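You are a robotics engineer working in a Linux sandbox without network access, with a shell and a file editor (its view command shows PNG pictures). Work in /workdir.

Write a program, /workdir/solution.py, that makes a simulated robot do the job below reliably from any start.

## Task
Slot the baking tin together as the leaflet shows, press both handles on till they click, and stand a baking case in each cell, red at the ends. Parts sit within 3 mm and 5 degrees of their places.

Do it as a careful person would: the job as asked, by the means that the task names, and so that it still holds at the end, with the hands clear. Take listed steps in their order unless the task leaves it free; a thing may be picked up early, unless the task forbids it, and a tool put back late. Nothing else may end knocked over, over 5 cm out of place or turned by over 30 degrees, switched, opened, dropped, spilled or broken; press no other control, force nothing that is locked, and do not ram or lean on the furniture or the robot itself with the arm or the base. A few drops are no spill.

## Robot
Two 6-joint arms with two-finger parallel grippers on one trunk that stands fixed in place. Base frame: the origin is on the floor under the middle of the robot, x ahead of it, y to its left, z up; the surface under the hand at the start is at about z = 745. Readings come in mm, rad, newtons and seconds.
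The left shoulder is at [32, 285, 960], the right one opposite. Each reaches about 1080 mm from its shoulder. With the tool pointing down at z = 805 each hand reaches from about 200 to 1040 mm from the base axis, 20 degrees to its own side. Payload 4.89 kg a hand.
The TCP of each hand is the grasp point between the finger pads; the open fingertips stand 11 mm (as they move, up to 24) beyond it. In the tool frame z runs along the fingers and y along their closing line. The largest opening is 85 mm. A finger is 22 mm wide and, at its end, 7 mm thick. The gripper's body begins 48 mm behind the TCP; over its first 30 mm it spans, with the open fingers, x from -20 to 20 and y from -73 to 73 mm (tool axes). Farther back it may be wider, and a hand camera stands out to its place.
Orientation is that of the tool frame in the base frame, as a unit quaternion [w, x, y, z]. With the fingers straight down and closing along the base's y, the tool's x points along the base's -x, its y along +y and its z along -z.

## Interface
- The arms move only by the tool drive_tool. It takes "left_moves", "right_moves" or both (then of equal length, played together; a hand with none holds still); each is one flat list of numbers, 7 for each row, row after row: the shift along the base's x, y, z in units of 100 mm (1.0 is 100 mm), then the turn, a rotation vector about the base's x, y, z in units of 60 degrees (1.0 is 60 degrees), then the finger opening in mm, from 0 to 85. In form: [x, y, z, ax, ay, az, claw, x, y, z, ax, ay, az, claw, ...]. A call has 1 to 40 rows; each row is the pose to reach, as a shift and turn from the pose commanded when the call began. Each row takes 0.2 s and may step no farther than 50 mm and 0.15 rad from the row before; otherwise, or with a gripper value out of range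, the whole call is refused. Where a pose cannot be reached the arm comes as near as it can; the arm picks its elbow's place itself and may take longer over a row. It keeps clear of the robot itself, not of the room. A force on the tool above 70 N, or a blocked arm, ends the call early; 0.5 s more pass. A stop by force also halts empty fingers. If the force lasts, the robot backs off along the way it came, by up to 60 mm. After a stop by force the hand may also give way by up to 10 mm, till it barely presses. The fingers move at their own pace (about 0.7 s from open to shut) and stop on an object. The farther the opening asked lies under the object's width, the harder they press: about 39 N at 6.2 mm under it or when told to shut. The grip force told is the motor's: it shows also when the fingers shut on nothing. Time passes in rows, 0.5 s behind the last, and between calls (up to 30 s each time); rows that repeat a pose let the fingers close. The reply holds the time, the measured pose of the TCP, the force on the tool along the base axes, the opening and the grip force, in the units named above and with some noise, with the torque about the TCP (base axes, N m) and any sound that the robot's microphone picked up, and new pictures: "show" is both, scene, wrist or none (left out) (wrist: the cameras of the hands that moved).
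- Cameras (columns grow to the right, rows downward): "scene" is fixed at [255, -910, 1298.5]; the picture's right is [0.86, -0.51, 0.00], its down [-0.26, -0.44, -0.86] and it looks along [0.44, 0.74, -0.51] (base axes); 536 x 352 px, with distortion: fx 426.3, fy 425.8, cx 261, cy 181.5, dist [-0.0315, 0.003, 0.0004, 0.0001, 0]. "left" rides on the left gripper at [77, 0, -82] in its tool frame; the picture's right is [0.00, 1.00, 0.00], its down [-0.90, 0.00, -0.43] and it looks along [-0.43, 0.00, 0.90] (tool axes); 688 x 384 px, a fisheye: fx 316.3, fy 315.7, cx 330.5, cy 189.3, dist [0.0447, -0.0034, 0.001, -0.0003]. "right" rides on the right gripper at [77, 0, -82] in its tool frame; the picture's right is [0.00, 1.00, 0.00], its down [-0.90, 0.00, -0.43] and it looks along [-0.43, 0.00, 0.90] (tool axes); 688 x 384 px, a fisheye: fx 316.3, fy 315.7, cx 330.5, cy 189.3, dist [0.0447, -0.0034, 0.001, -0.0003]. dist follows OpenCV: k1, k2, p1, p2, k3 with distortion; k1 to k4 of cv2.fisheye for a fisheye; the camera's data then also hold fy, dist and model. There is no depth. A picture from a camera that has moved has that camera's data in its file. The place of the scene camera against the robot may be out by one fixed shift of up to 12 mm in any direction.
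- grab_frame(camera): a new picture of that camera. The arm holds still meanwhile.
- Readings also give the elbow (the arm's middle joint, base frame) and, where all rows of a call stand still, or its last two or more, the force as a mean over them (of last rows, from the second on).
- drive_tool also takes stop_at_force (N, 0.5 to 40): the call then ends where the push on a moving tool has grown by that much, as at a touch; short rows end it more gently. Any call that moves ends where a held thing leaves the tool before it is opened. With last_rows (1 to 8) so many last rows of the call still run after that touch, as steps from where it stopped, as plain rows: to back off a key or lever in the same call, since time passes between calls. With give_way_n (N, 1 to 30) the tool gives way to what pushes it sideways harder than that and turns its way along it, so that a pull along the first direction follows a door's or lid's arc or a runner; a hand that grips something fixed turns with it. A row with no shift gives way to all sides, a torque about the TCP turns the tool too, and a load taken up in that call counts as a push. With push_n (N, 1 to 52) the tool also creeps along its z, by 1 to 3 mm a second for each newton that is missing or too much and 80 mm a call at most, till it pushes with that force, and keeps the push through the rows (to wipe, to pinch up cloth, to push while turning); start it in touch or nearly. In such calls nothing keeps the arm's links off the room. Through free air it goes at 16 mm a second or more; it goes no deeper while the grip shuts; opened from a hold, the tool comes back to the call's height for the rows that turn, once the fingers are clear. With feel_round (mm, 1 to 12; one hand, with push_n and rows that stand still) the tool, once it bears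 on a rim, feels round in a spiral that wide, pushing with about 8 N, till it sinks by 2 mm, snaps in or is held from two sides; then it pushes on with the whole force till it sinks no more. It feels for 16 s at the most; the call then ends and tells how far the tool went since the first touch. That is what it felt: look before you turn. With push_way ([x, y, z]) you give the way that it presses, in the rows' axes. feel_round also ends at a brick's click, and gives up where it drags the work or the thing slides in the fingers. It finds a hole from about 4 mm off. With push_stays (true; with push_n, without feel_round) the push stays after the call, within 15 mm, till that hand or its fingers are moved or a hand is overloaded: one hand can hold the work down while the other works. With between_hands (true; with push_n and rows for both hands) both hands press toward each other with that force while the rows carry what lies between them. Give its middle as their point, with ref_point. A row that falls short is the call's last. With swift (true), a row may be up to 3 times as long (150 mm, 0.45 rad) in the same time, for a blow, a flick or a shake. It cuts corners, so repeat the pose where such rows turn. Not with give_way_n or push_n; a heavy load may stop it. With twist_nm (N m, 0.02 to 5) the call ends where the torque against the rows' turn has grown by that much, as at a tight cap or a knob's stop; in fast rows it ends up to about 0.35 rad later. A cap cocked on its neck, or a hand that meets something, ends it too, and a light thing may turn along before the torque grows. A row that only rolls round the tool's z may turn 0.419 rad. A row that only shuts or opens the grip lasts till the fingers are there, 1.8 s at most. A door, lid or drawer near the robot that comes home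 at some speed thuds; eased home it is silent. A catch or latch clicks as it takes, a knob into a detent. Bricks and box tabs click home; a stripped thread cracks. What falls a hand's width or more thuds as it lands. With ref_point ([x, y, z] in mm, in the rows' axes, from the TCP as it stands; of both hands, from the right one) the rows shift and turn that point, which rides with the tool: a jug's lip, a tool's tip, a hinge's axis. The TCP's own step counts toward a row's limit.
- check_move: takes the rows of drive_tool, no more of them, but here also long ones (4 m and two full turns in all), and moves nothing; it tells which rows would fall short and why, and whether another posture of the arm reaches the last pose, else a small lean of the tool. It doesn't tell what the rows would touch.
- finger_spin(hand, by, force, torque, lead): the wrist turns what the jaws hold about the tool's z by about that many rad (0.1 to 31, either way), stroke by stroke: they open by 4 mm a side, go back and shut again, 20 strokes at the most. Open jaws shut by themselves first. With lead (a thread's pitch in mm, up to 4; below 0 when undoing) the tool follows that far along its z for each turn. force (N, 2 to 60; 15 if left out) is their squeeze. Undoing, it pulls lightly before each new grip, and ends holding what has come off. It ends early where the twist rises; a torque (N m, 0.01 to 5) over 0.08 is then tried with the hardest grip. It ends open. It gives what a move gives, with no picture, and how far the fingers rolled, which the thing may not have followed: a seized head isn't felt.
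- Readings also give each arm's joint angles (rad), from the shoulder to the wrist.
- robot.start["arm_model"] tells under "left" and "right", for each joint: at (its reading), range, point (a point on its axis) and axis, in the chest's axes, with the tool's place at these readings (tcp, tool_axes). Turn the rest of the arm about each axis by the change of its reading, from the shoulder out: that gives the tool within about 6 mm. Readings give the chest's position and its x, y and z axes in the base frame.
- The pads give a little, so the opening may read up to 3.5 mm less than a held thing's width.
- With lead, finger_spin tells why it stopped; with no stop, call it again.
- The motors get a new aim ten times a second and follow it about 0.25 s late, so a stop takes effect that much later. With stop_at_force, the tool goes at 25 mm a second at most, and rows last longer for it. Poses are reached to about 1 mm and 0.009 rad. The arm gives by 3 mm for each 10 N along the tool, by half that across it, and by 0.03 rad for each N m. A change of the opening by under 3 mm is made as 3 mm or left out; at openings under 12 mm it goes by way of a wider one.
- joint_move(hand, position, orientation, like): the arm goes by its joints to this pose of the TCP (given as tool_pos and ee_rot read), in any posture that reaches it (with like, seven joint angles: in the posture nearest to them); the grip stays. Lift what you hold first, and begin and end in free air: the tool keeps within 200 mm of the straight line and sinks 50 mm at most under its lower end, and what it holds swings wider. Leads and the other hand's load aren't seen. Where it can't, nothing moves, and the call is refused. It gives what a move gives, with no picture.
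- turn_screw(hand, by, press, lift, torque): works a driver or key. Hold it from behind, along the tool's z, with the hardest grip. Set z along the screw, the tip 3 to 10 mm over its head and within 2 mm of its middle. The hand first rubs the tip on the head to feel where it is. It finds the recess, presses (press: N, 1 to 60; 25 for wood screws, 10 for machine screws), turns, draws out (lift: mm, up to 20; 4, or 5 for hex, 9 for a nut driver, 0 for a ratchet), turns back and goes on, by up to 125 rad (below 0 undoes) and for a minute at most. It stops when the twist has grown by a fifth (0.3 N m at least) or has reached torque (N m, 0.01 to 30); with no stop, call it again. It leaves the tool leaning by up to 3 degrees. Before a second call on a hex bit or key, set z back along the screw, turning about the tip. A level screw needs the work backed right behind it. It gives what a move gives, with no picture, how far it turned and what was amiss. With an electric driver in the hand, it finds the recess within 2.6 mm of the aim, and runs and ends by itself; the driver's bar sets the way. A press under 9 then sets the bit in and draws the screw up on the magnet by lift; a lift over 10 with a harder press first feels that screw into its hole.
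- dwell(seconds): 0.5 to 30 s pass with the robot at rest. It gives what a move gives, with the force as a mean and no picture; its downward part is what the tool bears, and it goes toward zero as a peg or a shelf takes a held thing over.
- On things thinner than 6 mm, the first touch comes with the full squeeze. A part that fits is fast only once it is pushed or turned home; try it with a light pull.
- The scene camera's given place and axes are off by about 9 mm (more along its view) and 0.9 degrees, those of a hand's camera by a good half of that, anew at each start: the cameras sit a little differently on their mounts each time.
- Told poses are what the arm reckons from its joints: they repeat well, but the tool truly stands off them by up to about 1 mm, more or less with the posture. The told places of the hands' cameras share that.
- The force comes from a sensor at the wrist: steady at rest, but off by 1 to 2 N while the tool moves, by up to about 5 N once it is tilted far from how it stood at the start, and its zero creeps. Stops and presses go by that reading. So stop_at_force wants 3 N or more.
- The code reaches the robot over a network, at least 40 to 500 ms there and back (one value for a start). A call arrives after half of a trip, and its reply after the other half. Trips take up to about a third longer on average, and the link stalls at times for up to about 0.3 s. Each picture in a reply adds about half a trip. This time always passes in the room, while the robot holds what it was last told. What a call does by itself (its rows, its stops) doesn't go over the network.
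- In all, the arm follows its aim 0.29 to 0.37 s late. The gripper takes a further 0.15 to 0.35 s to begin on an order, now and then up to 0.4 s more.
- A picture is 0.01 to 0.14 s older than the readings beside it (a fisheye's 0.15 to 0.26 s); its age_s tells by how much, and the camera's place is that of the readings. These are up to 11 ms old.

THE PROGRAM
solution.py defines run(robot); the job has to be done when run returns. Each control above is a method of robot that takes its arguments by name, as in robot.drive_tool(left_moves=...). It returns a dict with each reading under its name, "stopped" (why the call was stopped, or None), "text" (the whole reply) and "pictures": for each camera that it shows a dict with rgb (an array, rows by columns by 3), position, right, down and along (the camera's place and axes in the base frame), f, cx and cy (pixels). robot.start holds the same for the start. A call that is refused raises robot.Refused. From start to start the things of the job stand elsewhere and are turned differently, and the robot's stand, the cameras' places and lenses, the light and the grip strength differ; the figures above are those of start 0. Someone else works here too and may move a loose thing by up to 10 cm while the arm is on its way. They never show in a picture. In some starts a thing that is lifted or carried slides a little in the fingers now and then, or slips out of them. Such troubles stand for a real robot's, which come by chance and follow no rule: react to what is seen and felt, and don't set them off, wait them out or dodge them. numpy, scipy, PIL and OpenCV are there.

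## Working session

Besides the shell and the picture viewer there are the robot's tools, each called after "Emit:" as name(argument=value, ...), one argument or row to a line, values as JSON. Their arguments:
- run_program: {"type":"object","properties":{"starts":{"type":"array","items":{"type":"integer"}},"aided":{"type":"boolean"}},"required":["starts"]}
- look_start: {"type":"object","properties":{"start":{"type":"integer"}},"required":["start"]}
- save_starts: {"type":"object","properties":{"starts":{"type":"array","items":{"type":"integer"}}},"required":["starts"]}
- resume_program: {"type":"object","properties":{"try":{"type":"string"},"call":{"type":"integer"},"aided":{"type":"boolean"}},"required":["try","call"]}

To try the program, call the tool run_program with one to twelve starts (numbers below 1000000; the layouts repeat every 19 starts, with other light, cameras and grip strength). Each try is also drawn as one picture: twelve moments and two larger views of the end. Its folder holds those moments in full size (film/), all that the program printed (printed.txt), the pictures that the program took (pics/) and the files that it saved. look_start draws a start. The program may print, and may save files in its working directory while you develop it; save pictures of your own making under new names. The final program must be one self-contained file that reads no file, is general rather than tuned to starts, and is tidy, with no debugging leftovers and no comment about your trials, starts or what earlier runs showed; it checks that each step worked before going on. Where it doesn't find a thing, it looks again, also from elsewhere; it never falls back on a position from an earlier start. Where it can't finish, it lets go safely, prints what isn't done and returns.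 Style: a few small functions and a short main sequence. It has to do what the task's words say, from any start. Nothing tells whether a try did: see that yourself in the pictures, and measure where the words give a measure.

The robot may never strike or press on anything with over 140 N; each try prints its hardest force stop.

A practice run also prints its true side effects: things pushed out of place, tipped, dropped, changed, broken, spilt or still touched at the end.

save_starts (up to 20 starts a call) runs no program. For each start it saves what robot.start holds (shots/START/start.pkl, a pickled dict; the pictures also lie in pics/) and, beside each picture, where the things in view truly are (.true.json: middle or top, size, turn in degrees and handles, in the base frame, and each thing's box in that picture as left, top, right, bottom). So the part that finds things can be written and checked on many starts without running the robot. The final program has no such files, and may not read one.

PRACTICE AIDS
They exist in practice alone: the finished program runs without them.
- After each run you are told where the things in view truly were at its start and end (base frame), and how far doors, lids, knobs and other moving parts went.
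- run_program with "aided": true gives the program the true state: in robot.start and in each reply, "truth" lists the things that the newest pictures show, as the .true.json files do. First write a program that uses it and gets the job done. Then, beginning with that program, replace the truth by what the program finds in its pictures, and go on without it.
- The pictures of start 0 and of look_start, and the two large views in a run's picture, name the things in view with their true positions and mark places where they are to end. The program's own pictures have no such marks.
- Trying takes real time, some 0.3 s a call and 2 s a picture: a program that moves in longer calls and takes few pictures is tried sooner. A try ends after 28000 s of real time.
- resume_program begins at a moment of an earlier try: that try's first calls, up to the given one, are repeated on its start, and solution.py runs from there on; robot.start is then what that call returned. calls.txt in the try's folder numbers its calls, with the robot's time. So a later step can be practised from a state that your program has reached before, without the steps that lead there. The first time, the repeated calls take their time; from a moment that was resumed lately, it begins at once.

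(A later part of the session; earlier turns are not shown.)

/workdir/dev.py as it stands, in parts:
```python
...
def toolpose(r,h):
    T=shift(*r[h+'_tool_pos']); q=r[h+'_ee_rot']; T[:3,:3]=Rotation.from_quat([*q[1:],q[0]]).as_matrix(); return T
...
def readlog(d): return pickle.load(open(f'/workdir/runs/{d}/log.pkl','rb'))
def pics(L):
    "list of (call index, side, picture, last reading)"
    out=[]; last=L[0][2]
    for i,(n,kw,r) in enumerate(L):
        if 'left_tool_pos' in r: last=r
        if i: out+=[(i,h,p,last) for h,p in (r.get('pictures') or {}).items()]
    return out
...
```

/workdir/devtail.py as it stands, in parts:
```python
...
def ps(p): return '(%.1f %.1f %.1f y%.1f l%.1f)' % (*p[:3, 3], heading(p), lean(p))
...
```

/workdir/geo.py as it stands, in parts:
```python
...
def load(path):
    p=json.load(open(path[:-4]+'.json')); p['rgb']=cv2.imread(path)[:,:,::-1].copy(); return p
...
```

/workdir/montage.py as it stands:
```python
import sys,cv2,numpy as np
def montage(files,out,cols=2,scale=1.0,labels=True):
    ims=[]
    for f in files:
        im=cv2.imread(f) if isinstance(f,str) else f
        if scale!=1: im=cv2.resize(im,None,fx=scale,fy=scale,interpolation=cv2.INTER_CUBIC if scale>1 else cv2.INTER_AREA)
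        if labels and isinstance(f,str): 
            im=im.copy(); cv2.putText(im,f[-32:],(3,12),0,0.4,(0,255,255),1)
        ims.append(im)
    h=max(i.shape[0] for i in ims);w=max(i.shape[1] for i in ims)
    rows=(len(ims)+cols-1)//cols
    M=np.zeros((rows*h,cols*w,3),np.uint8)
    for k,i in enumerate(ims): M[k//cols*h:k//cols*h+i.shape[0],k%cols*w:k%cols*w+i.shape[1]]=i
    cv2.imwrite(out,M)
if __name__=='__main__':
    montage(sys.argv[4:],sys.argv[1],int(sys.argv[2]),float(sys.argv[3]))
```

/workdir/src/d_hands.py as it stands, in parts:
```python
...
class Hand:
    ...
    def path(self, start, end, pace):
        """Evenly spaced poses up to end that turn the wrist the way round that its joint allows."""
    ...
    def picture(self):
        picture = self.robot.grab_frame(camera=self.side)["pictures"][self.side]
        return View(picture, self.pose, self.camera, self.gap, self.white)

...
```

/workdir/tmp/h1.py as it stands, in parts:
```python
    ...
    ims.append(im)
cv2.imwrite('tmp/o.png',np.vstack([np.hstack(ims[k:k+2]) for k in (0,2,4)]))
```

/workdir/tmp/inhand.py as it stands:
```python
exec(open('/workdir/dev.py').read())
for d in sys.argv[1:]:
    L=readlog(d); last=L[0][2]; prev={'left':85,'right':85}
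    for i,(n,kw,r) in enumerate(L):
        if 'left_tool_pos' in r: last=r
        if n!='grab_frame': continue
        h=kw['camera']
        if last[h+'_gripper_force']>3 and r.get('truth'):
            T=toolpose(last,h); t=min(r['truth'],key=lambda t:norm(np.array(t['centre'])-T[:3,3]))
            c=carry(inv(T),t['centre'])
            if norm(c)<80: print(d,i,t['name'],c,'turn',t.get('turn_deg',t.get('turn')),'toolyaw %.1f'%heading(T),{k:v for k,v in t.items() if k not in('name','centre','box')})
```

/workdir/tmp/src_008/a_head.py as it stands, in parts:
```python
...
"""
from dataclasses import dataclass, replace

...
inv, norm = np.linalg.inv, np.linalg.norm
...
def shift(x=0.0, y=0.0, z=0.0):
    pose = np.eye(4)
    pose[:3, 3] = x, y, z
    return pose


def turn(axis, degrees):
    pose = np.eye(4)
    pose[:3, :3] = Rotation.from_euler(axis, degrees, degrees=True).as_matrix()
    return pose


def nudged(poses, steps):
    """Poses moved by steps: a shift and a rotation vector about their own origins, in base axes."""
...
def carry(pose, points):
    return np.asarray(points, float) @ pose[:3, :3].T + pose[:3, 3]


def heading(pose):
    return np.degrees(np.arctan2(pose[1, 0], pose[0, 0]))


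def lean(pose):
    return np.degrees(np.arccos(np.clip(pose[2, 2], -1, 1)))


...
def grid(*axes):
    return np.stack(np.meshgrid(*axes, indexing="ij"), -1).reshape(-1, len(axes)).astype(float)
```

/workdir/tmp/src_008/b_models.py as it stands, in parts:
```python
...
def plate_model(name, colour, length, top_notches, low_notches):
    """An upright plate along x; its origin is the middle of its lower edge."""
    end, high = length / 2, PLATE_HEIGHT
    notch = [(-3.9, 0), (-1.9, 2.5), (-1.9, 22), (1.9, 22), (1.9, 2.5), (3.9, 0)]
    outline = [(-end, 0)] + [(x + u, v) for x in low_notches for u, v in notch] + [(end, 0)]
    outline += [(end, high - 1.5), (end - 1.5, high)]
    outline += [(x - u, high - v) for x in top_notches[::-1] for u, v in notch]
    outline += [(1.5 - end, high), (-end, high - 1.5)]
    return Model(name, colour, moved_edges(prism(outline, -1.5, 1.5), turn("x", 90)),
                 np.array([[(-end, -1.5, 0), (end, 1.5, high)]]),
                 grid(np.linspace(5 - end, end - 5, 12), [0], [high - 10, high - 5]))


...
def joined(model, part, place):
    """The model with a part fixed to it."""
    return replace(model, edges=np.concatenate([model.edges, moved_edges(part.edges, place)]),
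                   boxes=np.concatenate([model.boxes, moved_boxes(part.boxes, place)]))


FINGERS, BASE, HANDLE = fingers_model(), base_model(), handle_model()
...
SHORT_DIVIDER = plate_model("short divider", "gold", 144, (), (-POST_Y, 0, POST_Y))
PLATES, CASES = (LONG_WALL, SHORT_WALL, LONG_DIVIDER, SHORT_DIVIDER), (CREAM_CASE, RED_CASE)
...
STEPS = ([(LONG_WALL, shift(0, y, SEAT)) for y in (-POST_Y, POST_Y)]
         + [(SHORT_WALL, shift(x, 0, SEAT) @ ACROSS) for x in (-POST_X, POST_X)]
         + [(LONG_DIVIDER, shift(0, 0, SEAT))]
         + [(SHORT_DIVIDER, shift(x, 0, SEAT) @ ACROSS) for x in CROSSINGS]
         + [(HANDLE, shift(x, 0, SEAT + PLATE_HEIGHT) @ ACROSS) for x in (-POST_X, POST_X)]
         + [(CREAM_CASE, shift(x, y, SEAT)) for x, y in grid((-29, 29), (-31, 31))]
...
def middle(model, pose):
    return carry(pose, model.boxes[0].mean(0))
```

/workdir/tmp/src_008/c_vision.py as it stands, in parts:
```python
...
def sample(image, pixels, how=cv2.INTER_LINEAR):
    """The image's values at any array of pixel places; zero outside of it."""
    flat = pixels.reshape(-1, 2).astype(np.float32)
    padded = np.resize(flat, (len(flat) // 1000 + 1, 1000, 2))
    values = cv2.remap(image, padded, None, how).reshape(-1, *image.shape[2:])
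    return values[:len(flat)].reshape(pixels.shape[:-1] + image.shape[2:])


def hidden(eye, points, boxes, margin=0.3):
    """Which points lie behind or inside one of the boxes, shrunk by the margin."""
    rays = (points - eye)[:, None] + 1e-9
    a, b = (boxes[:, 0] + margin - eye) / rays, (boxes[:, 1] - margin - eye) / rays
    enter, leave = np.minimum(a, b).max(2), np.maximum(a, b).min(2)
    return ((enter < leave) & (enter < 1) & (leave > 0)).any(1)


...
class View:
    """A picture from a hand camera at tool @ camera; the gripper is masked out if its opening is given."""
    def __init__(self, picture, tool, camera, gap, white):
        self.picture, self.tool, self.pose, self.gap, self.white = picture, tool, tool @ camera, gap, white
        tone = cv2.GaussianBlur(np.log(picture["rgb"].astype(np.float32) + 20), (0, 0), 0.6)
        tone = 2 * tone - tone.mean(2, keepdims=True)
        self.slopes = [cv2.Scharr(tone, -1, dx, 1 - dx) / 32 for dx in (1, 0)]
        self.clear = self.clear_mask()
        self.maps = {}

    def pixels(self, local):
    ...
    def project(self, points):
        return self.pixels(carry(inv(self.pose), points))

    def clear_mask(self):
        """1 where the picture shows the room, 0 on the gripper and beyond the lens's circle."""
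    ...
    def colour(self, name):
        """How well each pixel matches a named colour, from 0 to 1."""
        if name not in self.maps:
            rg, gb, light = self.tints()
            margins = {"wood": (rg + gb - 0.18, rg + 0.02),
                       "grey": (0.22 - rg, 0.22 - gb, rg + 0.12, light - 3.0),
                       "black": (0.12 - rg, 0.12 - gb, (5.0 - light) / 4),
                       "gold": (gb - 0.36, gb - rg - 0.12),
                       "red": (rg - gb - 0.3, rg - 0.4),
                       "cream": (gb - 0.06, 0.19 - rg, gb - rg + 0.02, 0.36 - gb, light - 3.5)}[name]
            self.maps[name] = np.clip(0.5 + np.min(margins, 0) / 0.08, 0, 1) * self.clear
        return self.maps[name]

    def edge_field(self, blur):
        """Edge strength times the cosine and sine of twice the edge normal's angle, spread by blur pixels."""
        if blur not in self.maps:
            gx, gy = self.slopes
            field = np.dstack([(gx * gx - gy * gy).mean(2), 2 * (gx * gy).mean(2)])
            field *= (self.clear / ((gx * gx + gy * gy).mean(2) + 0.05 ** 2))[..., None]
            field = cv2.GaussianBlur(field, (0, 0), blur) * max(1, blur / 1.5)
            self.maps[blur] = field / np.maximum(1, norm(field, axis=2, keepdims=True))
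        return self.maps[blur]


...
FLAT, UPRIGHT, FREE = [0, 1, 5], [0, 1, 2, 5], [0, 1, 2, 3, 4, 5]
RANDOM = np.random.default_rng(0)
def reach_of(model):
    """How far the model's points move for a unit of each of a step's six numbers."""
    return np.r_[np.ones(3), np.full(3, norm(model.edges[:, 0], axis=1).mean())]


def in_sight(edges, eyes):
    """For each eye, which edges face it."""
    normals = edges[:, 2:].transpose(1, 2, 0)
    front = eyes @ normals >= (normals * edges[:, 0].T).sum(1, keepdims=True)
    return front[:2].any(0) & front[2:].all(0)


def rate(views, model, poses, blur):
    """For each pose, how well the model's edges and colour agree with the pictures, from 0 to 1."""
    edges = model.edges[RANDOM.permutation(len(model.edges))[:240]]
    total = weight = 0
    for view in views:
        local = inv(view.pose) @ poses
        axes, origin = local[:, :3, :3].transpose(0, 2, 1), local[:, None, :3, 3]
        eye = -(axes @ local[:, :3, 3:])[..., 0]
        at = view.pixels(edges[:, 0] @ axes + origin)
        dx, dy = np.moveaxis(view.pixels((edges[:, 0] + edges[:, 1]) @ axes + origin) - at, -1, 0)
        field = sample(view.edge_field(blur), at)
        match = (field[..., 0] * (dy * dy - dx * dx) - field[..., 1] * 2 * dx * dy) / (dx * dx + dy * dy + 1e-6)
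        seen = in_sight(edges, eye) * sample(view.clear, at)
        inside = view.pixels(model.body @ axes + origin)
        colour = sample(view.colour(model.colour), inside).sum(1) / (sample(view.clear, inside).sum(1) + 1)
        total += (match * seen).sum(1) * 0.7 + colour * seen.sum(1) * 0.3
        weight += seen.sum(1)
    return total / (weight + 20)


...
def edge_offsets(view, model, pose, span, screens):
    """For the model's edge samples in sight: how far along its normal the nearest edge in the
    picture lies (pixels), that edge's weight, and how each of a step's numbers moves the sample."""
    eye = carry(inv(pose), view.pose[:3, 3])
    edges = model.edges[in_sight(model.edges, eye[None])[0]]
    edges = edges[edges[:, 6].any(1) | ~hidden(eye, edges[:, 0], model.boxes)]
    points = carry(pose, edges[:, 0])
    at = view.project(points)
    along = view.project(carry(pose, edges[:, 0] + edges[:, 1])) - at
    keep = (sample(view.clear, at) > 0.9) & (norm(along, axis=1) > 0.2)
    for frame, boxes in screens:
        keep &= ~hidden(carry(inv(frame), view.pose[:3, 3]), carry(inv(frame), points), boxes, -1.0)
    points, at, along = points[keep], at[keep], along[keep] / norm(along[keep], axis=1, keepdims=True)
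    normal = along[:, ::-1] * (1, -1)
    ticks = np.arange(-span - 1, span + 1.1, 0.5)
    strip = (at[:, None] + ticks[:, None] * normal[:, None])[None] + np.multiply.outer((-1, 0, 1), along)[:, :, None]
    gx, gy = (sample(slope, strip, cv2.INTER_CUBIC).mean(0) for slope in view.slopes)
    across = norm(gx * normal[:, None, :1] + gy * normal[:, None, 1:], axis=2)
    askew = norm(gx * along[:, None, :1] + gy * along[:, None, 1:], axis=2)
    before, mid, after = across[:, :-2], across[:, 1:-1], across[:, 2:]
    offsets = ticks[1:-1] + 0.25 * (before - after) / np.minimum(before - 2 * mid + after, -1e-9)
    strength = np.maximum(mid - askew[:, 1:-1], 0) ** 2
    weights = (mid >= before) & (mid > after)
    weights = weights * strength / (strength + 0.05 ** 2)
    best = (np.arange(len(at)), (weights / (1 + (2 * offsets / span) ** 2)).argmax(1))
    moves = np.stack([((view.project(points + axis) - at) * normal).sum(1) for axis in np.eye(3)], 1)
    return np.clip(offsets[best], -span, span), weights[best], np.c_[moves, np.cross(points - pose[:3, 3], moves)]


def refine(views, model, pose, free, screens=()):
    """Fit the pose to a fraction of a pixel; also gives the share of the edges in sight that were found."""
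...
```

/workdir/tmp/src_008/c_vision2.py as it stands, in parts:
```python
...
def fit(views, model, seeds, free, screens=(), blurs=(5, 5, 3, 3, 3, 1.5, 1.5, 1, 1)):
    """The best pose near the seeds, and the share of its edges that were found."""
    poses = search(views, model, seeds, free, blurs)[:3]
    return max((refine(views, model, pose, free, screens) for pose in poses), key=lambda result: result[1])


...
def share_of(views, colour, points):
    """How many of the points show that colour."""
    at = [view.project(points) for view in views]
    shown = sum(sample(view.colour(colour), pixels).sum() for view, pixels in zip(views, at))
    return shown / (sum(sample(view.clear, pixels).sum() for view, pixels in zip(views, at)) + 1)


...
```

```bash
cd /workdir; for d in runs/009_start*; do python3 tmp/inhand.py $(basename $d); done | awk '{print $1,$2,$3,$4,$5,$6,$7,$8,$9,$10}' > tmp/inhand.txt; cat > tmp/inh2.py <<'P'
exec(open('/workdir/dev.py').read())
import os
rows=[]
for d in sorted(glob.glob('runs/00[89]_start*')):
    L=readlog(os.path.basename(d)); last=L[0][2]
    for i,(n,kw,r) in enumerate(L):
        if 'left_tool_pos' in r: last=r
        if n!='grab_frame': continue
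        h=kw['camera']
        if last[h+'_gripper_force']>3 and r.get('truth') and last[h+'_finger_gap']>1:
            T=toolpose(last,h); t=min(r['truth'],key=lambda t:norm(np.array(t['centre'])-T[:3,3]))
            c=carry(inv(T),t['centre'])
            if norm(c)<70 and 'case' not in t['name'] and 'base' not in t['name'] and last[h+'_finger_gap']<5:
                if 'short div' in t['name']: c[0]-=np.sign(c[0])*31
                dy=(t['yaw']-heading(T)+90)%180-90
                rows.append((d[5:],i,t['name'],c,t['tilt'],dy,np.diff(t['foot_top_z'])[0]))
for r in rows:
    if abs(r[3][0])>1.2 or abs(r[3][2]-26)>1.6 or r[4]>0 or r[6]>46: print(*r)
print(len(rows), np.std([r[3] for r in rows],0), np.mean([r[3] for r in rows],0))
P
python3 tmp/inh2.py
```

```text
008_start1 74 long tin wall [ 0.78  0.49 28.61] 0 -0.22964117319662591 45.0
008_start8 204 short divider [ 0.57  0.01 28.88] 3 0.03096074222546008 53.0
009_start0 74 long tin wall [-0.1  -0.17 30.4 ] 0 -0.2172625597025899 44.0
009_start0 98 long tin wall [ 0.41 -0.25 26.1 ] 1 0.4588316209434993 46.0
009_start11 206 short divider [ 1.19 -1.02 26.5 ] 1 -0.48591175444954615 46.0
009_start13 74 long tin wall [ 1.61 -0.57 26.19] 0 0.08081204727739077 44.0
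009_start13 96 long tin wall [ 0.08  0.01 27.4 ] 1 0.5942293086695543 45.0
009_start14 74 long tin wall [-0.16  0.25 25.6 ] 1 0.0006644961314918874 45.0
009_start2 96 long tin wall [-0.4  -0.21 25.5 ] 1 -0.2742363786971964 45.0
009_start2 144 short tin wall [-0.3  -0.47 26.2 ] 1 -0.07860168613991902 45.0
009_start3 74 long tin wall [-0.07 -0.41 25.8 ] 1 -0.32068462364560446 47.0
009_start3 118 short tin wall [ 0.18  0.27 25.5 ] 1 -0.07079111356142676 45.0
009_start3 140 short tin wall [-0.27 -0.09 27.4 ] 1 -0.06963137612632408 46.0
009_start3 184 short divider [ 1.56  0.3  25.08] 0 -0.2936034471401854 44.0
009_start3 206 short divider [ 1.45  0.32 27.44] 2 -0.1817669732149625 50.0
009_start7 188 short divider [ 0.54  0.11 24.97] 1 0.24494684442979064 46.0
67 [0.5  0.41 0.97] [ 0.19 -0.04 26.16]
```

```bash
cd /workdir
awk '$1>=200 && $1<=310' runs/009_start14/notes.txt | cut -c1-140 | head -50; grep -h "lowered\|pushed" runs/009_start*/notes.txt | awk '$3>3.5 && $3<20' ; grep -h "  tin" runs/009_start*/notes.txt | awk '{print $NF}' | sort -n | head -8 | xargs
```

```text
203   seated [ 0.58 -0.1   0.    0.    0.   -0.08] 0.8 0.74
203   seated [ 0.61 -0.08 -0.79  0.    0.   -0.05] 0.82 0.74
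203   seated [ 0.8  -0.13 -0.8  -0.11 -0.28 -0.06] 0.82 0.74
224   seen short divider (704.4 195.6 756.1 y-89.7 l0.0) 0.6
224   seen short divider (664.7 195.7 758.0 y90.2 l0.0) 0.59
229   close short divider (706.0 195.2 746.9 y-89.9 l0.0) 0.46
233   close short divider (665.1 196.2 755.1 y90.0 l0.0) 0.46
254   seen short divider (665.8 195.8 753.9 y-89.9 l0.0) 0.72
254   seen short divider (704.7 195.7 754.5 y-89.9 l0.0) 0.65
259   close short divider (665.3 196.3 754.8 y-90.0 l0.0) 0.5
263   close short divider (704.2 196.3 754.0 y-90.1 l0.0) 0.45
284   seen short divider (665.4 195.9 753.9 y90.2 l0.0) 0.8
284   seen short divider (704.7 195.7 753.7 y90.0 l0.0) 0.71
284 TROUBLE no short divider was found
306   seen short divider (665.9 195.6 753.5 y90.0 l0.0) 0.78
306   seen short divider (704.9 195.6 753.8 y89.9 l0.0) 0.65
 77   lowered 5.33 [-0.33 -0.12  5.33] [0.5, -0.3, -0.1]
 78   pushed 5.33 [-0.33 -0.12  5.33] [0.4, -0.4, 0.6]
0.55 0.6 0.62 0.63 0.63 0.64 0.67 0.7
```

```bash
cd /workdir; cat > tmp/dropview.py <<'P'
exec(open('/workdir/dev.py').read())
MODELS={m.name:m for m in (*PLATES,HANDLE,*CASES)}
def drops():
    out=[]
    for f in sorted(glob.glob('/workdir/runs/*/drops.pkl')):
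        for k,d in enumerate(pickle.load(open(f,'rb'))):
            d['id']=f.split('/')[-2].replace('009_start','')+'.%d'%k; out.append(d)
    return out
def dviews(d): return [View(p,t,d['camera'],g,d['white']) for p,t,g in d['views']]
if __name__=='__main__':
    ims=[]
    for d in drops():
        p=d['views'][0][0]
        im=(255*(p['rgb'][:,:,::-1]/255.)**.75).astype(np.uint8)[20:320,150:520].copy()
        im=cv2.resize(im,None,fx=.85,fy=.85,interpolation=cv2.INTER_AREA)
        cv2.putText(im,d['id']+' '+d['model'],(3,14),0,.5,(255,0,0),2); ims.append(im)
    while len(ims)%5: ims.append(ims[0]*0)
    cv2.imwrite('tmp/o.png',np.vstack([np.hstack(ims[k:k+5]) for k in range(0,len(ims),5)]))
P
python3 tmp/dropview.py
```

```text
(no output)
```

View /workdir/tmp/o.png

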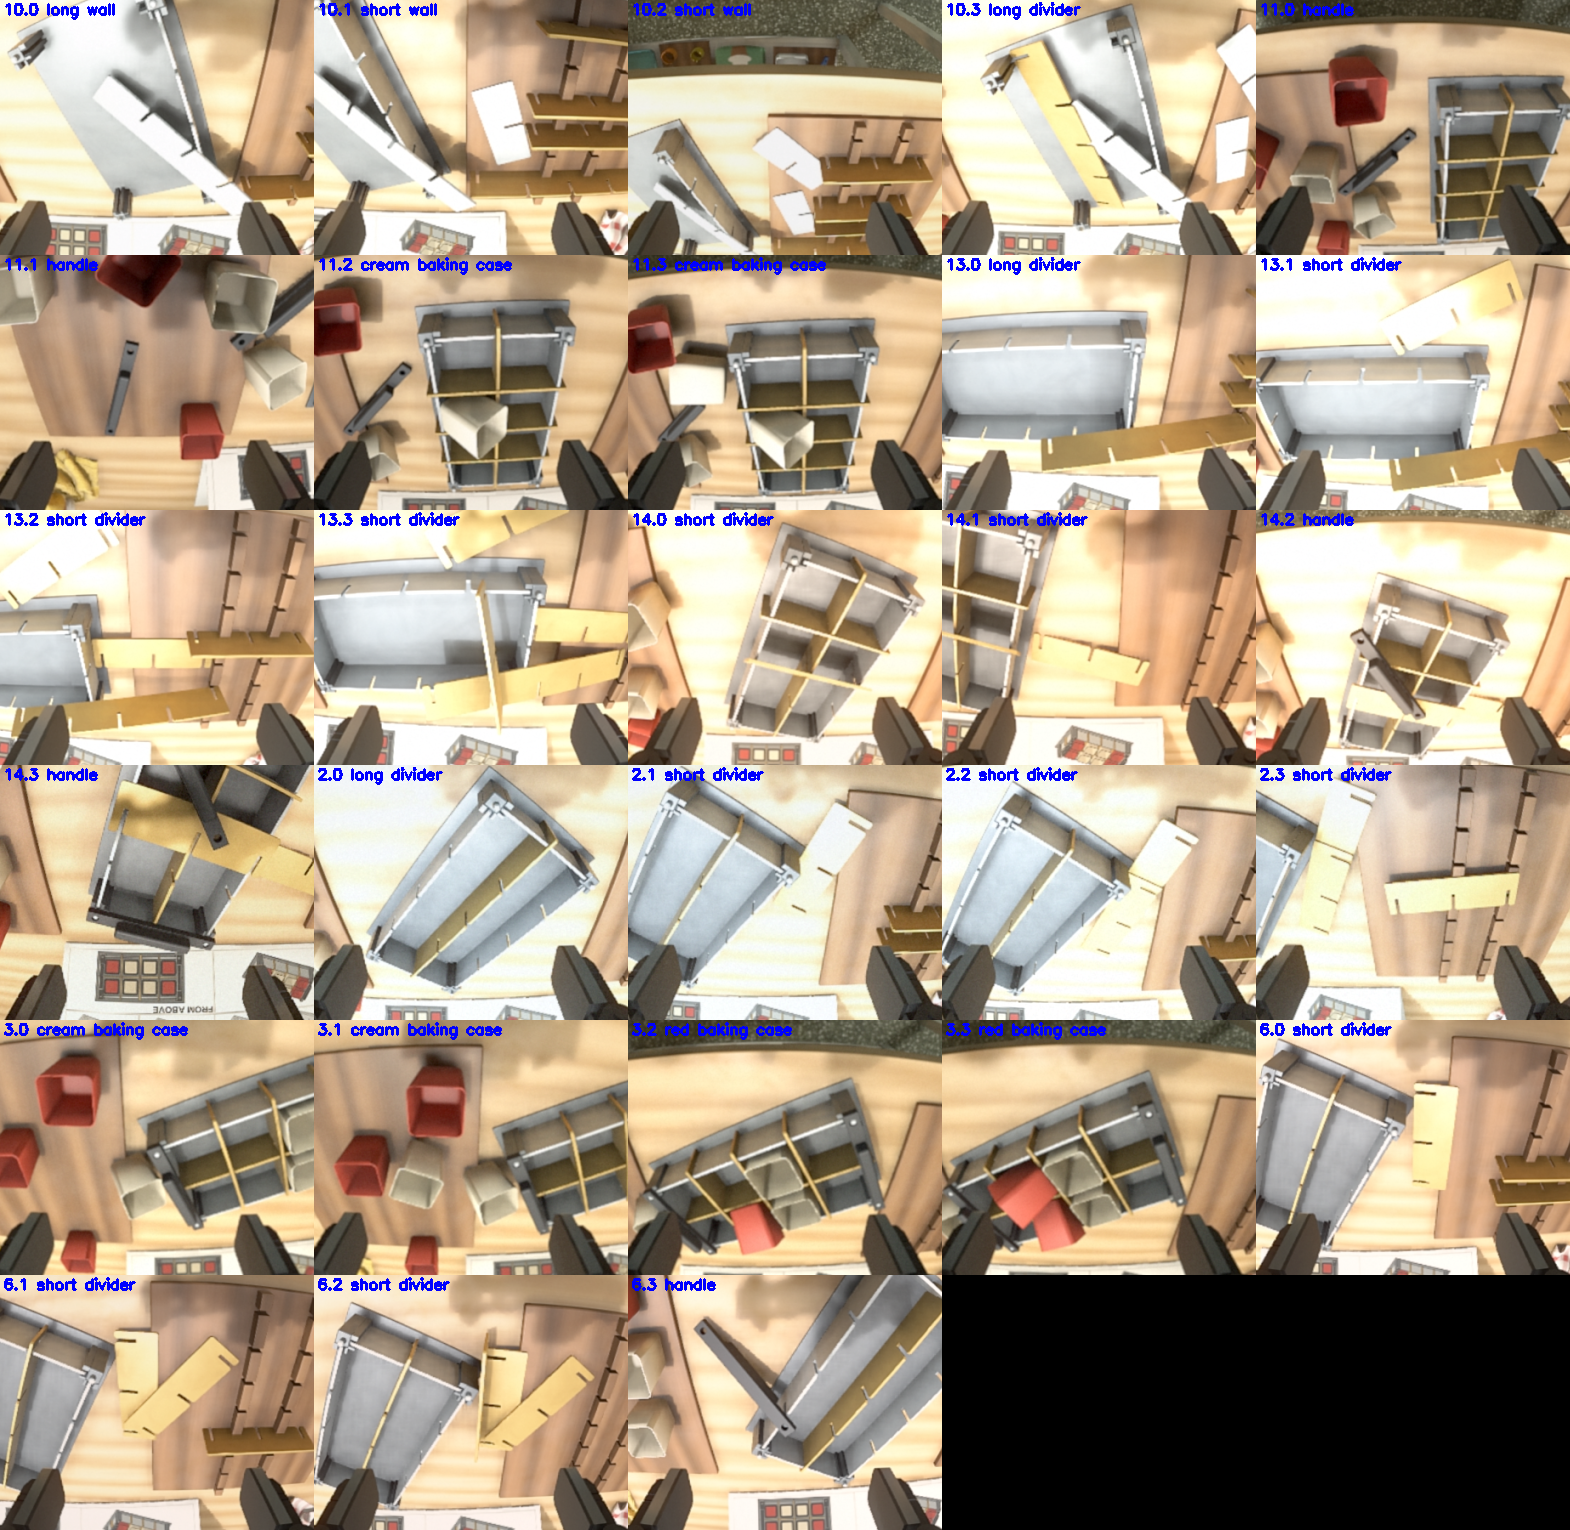

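```bash
cd /workdir; cat > tmp/h2.py <<'P'
exec(open('/workdir/tmp/dropview.py').read().split("if __name__")[0])
D={d['id']:d for d in drops()}
L=readlog('009_start14'); P={i:(h,p,r) for i,h,p,r in pics(L)}
d=D['14.0']; print(d['side'],d['white'])
ids=[i for i in P if 225<=i<=229]; print(ids,[P[i][0] for i in ids])
V=[View(P[i][1],toolpose(P[i][2],P[i][0]),d['camera'],85,d['white']) for i in ids]
pose=shift(705,195,755)@turn('z',90)
p,s=refine(V,SHORT_DIVIDER,pose,UPRIGHT); print(ps(p),s,share_of(V,'gold',carry(p,SHORT_DIVIDER.body)))
ims=[np.hstack([v.picture['rgb'][:,:,::-1] for v in V]), np.hstack([cv2.cvtColor((v.colour('gold')*255).astype(np.uint8),8) for v in V])]
for k in ('2.1','13.1'):
    W=dviews(D[k]); ims.append(np.hstack([v.picture['rgb'][40:340,170:514,::-1] for v in W]))
cv2.imwrite('tmp/o.png',np.vstack(ims))
P
python3 tmp/h2.py
```

```text
left [0.07 0.09]
[227, 229] ['left', 'left']
(704.38 194.40 754.55 | yaw 90.07 lean 0.00) 0.7157171656841903 0.26940307098384997
```

View /workdir/tmp/o.png

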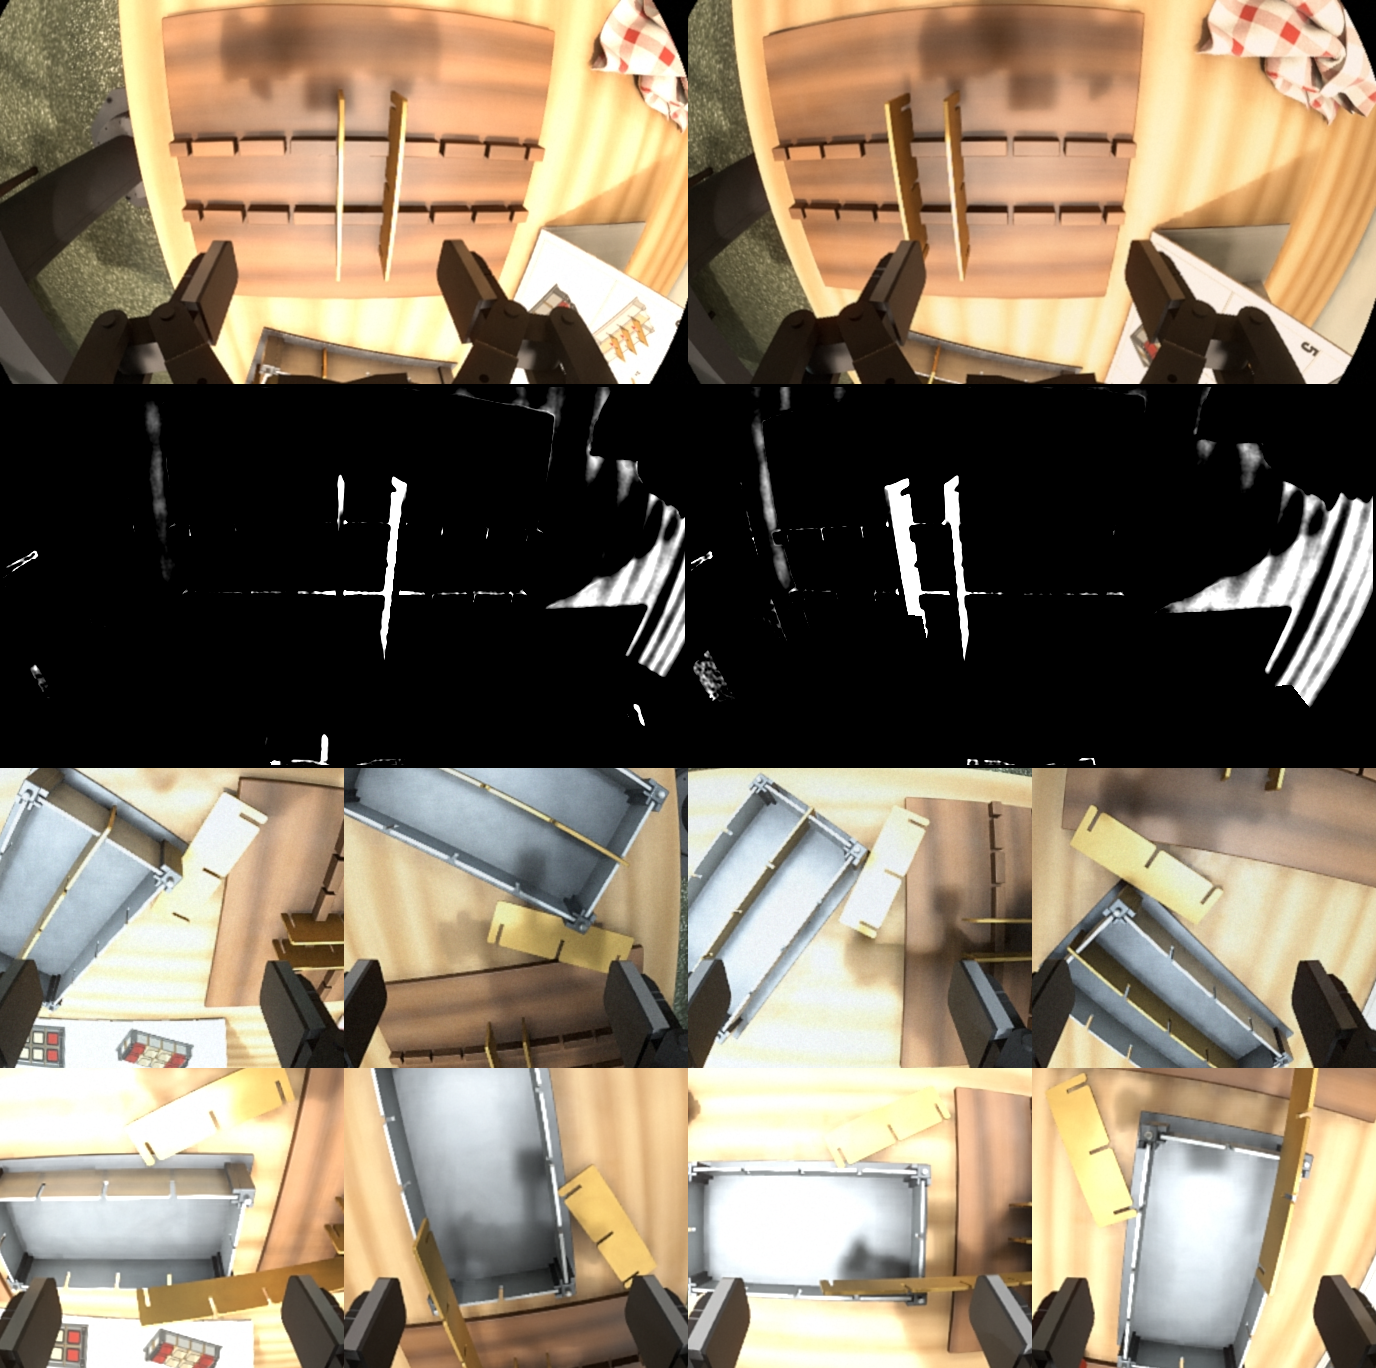

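```bash
cd /workdir; python3 - <<'P'
p='src/b_models.py'; s=open(p).read()
s=s.replace("grid(np.linspace(5 - end, end - 5, 12), [0], [high - 10, high - 5]))","grid(np.linspace(5 - end, end - 5, 8), [0], (12, 25, 35)))")
open(p,'w').write(s)
p='src/c_vision.py'; s=open(p).read()
s=s.replace('''        self.clear = self.clear_mask()
''','''        self.clear = self.clear_mask()
        self.tinted = self.clear * (cv2.blur(picture["rgb"][..., 1], (3, 3)) < 240)    # not blown out by glare
''')
s=s.replace("/ 0.08, 0, 1) * self.clear","/ 0.08, 0, 1) * self.tinted")
s=s.replace('''    def edge_field(self, blur):''','''    def without(self, model, pose):
        """The same picture with the edges of a known thing wiped out."""
        wiped, mask = copy(self), np.ones_like(self.clear)
        edges = self.visible_edges(model, pose)
        ends = self.project(carry(pose, edges[:, :1] + edges[:, 1:2] * [[-1.5], [1.5]]))
        cv2.polylines(mask, list(np.rint(ends).astype(np.int32)), False, 0, 3)
        wiped.slopes, wiped.maps = [slope * mask[..., None] for slope in self.slopes], {}
        return wiped

    def visible_edges(self, model, pose):
        eye = carry(inv(pose), self.pose[:3, 3])
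        edges = model.edges[in_sight(model.edges, eye[None])[0]]
        return edges[edges[:, 6].any(1) | ~hidden(eye, edges[:, 0], model.boxes)]

    def edge_field(self, blur):''')
s=s.replace('''    eye = carry(inv(pose), view.pose[:3, 3])
    edges = model.edges[in_sight(model.edges, eye[None])[0]]
    edges = edges[edges[:, 6].any(1) | ~hidden(eye, edges[:, 0], model.boxes)]
    points = carry''','''    edges = view.visible_edges(model, pose)
    points = carry''')
s=s.replace("(sample(view.clear, inside).sum(1) + 1)","(sample(view.tinted, inside).sum(1) + 1)")
open(p,'w').write(s)
p='src/c_vision2.py'; s=open(p).read()
s=s.replace("sample(view.clear, pixels).sum() for view","sample(view.tinted, pixels).sum() for view")
open(p,'w').write(s)
p='src/a_head.py'; s=open(p).read()
s=s.replace("from dataclasses","from copy import copy\nfrom dataclasses")
open(p,'w').write(s)
P
cat > tmp/g1.py <<'P'
exec(open('/workdir/tmp/dropview.py').read().split("if __name__")[0])
def tin_of(d):
    tin=BASE
    for k in d['built']: tin=joined(tin,*STEPS[k])
    return tin
def scattered(model, point, count):
    tipped = RANDOM.random((count, 1)) < 0.6
    angles = RANDOM.normal(0, (25, 12, 0), (count, 3)) * tipped
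    angles += np.c_[RANDOM.choice((0, 90, 90), count), np.zeros(count), RANDOM.uniform(0, 360, count)]
    poses = np.tile(np.eye(4), (count, 1, 1))
    poses[:, :3, :3] = Rotation.from_euler("xyz", angles, degrees=True).as_matrix()
    corners = grid(*model.boxes[0].T) @ poses[:, :3, :3].transpose(0, 2, 1)
    lifts = RANDOM.random(count) * RANDOM.choice((12, 12, 58), count)
    poses[:, :3, 3] = point + np.c_[RANDOM.normal(0, 50, (count, 2)) - corners.mean(1)[:, :2], lifts - corners[..., 2].min(1)]
    return poses
def climb(views, model, poses, blurs, counts, tries=14):
    def rated(poses, blur): return np.concatenate([rate(views, model, poses[i:i + 500], blur) for i in range(0, len(poses), 500)])
    scores = rated(poses, blurs[0]); spread = 1 / reach_of(model)
    for count, blur in zip(counts, blurs):
        order = np.argsort(-scores)
        cells = np.c_[poses[order, :2, 3] // 15, poses[order, :3, 0] ** 2 // 0.2]
        poses = poses[order[np.sort(np.unique(cells, axis=0, return_index=True)[1])][:count]]
        steps = RANDOM.normal(0, 0.7 * blur, (len(poses), tries, 6)) * spread
        steps[:, 0] = 0
        trials = nudged(np.repeat(poses, steps.shape[1], 0), steps.reshape(-1, 6))
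        scores = rated(trials, blur).reshape(len(poses), -1)
        poses = trials.reshape(len(poses), -1, 4, 4)[np.arange(len(poses)), scores.argmax(1)]
        scores = scores.max(1)
    return poses[np.argsort(-scores)], np.sort(scores)[::-1]
def true_of(d):
    T=[t for tr in d['truth'] if tr for t in tr if t['name'].replace('tin ','')==d['model']]
    return min(T,key=lambda t:norm(np.array(t['centre'][:2])-d['at'][:2])) if T else None
if __name__=='__main__':
  part=int(sys.argv[1]); res={}
  for d in drops()[part::2]:
    m=MODELS[d['model']]; tin=tin_of(d); V=dviews(d); W=[v.without(tin,d['tin']) for v in V]; t0=time.time()
    seeds=scattered(m,np.r_[d['at'][:2],d['tin'][2,3]],30000)
    blurs=(5,5,5,5,3,3,3,3,1.5,1.5,1.5,1.5)
    poses,sc=climb(W,m,seeds,blurs,np.geomspace(400,12,len(blurs)).astype(int))
    out=[]
    for p in poses[:6]:
        c=m.boxes[0].mean(0)
        S=[p@shift(*c)@turn('x',a)@shift(*-c)@shift(x) for a in ((0,180) if m in PLATES else (0,90,180,270)) for x in ((-20,-10,0,10,20) if m not in CASES else (0,))]
        q,s=fit(W,m,S,FREE,[(d['tin'],tin.boxes)],(3,3,1.5,1.5,1,1))
        out.append((q,s,share_of(V,m.colour,carry(q,m.body))))
    out.sort(key=lambda o:-o[1]); t=true_of(d); res[d['id']]=out
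    print(d['id'],d['model'],'%.0fs'%(time.time()-t0),t and (t['centre'],t['tilt']),'|',' '.join('%s l%.0f %.2f c%.2f;'%(middle(m,q).round(),lean(q),s,c) for q,s,c in out[:3]),flush=True)
  pickle.dump(res,open(f'tmp/g1_{part}.pkl','wb'))
P
export OMP_NUM_THREADS=1; (timeout 560 python3 tmp/g1.py 0 > tmp/g1_0.txt 2>&1 & timeout 560 python3 tmp/g1.py 1 > tmp/g1_1.txt 2>&1; wait); cat tmp/g1_[01].txt | sort
```

```text
10.0 long wall 11s ([615.0, -24.0, 785.0], 69) | [615. -24. 786.] l70 0.64 c0.98; [615. -24. 786.] l69 0.64 c0.98; [614. -24. 786.] l70 0.63 c0.98;
10.1 short wall 10s ([608.0, 104.0, 756.0], 90) | [608. 103. 757.] l90 0.91 c0.98; [608. 103. 757.] l90 0.91 c0.98; [608. 103. 757.] l90 0.91 c0.98;
10.2 short wall 11s ([493.0, 95.0, 756.0], 90) | [493.  95. 757.] l90 0.82 c0.96; [493.  95. 757.] l90 0.82 c0.96; [578. -67. 773.] l69 0.54 c0.97;
10.3 long divider 12s ([594.0, -100.0, 759.0], 66) | [ 593. -100.  760.] l66 0.77 c0.95; [ 593. -100.  760.] l65 0.76 c0.95; [ 593. -100.  760.] l65 0.76 c0.95;
11.0 handle 11s None | [ 457. -255.  756.] l6 0.69 c0.91; [ 457. -255.  756.] l6 0.69 c0.91; [ 457. -255.  756.] l6 0.69 c0.91;
11.1 handle 11s None | [ 573. -428.  759.] l178 0.74 c0.80; [ 573. -428.  759.] l178 0.74 c0.80; [ 573. -428.  759.] l178 0.74 c0.80;
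11.2 cream baking case 11s ([445.0, -133.0, 799.0], 45) | [ 527. -261.  783.] l156 0.44 c0.80; [ 444. -133.  799.] l46 0.41 c0.95; [ 444. -133.  799.] l46 0.40 c0.95;
11.3 cream baking case 11s ([445.0, -133.0, 799.0], 45) | [ 388. -217.  772.] l86 0.72 c0.90; [ 388. -217.  772.] l86 0.72 c0.90; [ 388. -219.  771.] l82 0.56 c0.89;
13.0 long divider 12s ([743.0, 95.0, 810.0], 9) | [746.  94. 809.] l10 0.52 c0.90; [745. 153. 807.] l12 0.44 c0.77; [747.  57. 815.] l14 0.42 c0.81;
13.1 short divider 11s ([580.0, 31.0, 749.0], 92) | [580.  30. 748.] l93 0.68 c0.97; [580.  30. 748.] l93 0.68 c0.97; [745. 114. 822.] l22 0.49 c0.95;
13.2 short divider 11s ([697.0, 136.0, 756.0], 90) | [666. 244. 777.] l0 0.83 c0.91; [666. 244. 777.] l0 0.83 c0.91; [697. 135. 757.] l90 0.77 c0.98;
13.3 short divider 11s ([695.0, 20.0, 822.0], 13) | [697. 135. 757.] l91 0.86 c0.91; [580.  30. 748.] l95 0.69 c0.99; [749. 134. 780.] l104 0.63 c0.99;
14.0 short divider 11s ([687.0, -115.0, 790.0], 45) | [668.  54. 758.] l40 0.82 c0.24; [627.  45. 768.] l132 0.67 c0.25; [ 687. -115.  790.] l45 0.51 c0.77;
14.1 short divider 11s ([752.0, 25.0, 753.0], 91) | [752.  25. 753.] l91 0.80 c0.73; [752.  25. 753.] l91 0.80 c0.73; [ 686. -115.  791.] l45 0.51 c0.93;
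14.2 handle 11s None | [ 634. -131.  798.] l3 0.48 c0.52; [ 634. -131.  799.] l3 0.47 c0.54; [617.  67. 756.] l145 0.40 c0.00;
14.3 handle 11s None | [ 880. -156.  753.] l72 0.67 c0.35; [ 881. -155.  751.] l72 0.66 c0.34; [ 881. -169.  750.] l72 0.64 c0.31;
2.0 long divider 11s ([608.0, -117.0, 771.0], 2) | [ 607. -116.  772.] l2 0.78 c0.48; [ 607. -116.  772.] l2 0.77 c0.48; [ 607. -116.  772.] l2 0.77 c0.48;
2.1 short divider 10s ([563.0, 37.0, 754.0], 96) | [614. 196. 778.] l0 0.82 c0.97; [ 620. -125.  772.] l3 0.68 c0.31; [ 620. -125.  772.] l3 0.68 c0.31;
2.2 short divider 11s ([627.0, 8.0, 753.0], 96) | [561. -81. 772.] l178 0.68 c0.31; [ 620. -126.  771.] l2 0.66 c0.34; [626.   9. 754.] l95 0.66 c0.83;
2.3 short divider 12s ([612.0, 162.0, 770.0], 90) | [611. 162. 770.] l91 0.87 c0.98; [611. 162. 770.] l91 0.87 c0.98; [611. 162. 771.] l87 0.86 c0.98;
3.0 cream baking case 11s ([537.0, -117.0, 780.0], 23) | [ 415. -170.  780.] l2 0.65 c0.00; [ 415. -170.  780.] l2 0.65 c0.00; [ 537. -117.  777.] l25 0.47 c0.94;
3.1 cream baking case 11s ([537.0, -117.0, 780.0], 23) | [ 504. -196.  784.] l0 0.68 c0.87; [ 504. -196.  784.] l0 0.68 c0.87; [ 504. -196.  784.] l0 0.66 c0.87;
3.2 red baking case 12s ([415.0, -170.0, 783.0], 0) | [523.  29. 798.] l49 0.42 c0.94; [523.  29. 798.] l49 0.41 c0.94; [ 411. -174.  785.] l137 0.40 c0.91;
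3.3 red baking case 12s ([468.0, -1.0, 801.0], 53) | [467.  -0. 800.] l53 0.43 c0.99; [467.  -0. 800.] l53 0.43 c0.99; [467.  -0. 800.] l53 0.42 c0.99;
6.0 short divider 13s ([547.0, 146.0, 754.0], 80) | [547. 147. 754.] l81 0.85 c0.98; [547. 147. 754.] l81 0.85 c0.98; [566. 270. 779.] l174 0.56 c0.81;
6.1 short divider 12s ([548.0, 145.0, 754.0], 80) | [547. 189. 760.] l88 0.85 c0.87; [547. 189. 760.] l88 0.85 c0.87; [603. 295. 778.] l5 0.72 c0.96;
6.2 short divider 12s ([529.0, 121.0, 774.0], 7) | [547. 188. 759.] l88 0.86 c0.99; [547. 188. 759.] l88 0.86 c0.99; [547. 188. 759.] l88 0.86 c0.99;
6.3 handle 11s None | [ 564. -127.  777.] l160 0.74 c0.93; [ 564. -126.  777.] l160 0.70 c0.92; [ 564. -126.  777.] l160 0.70 c0.92;
```

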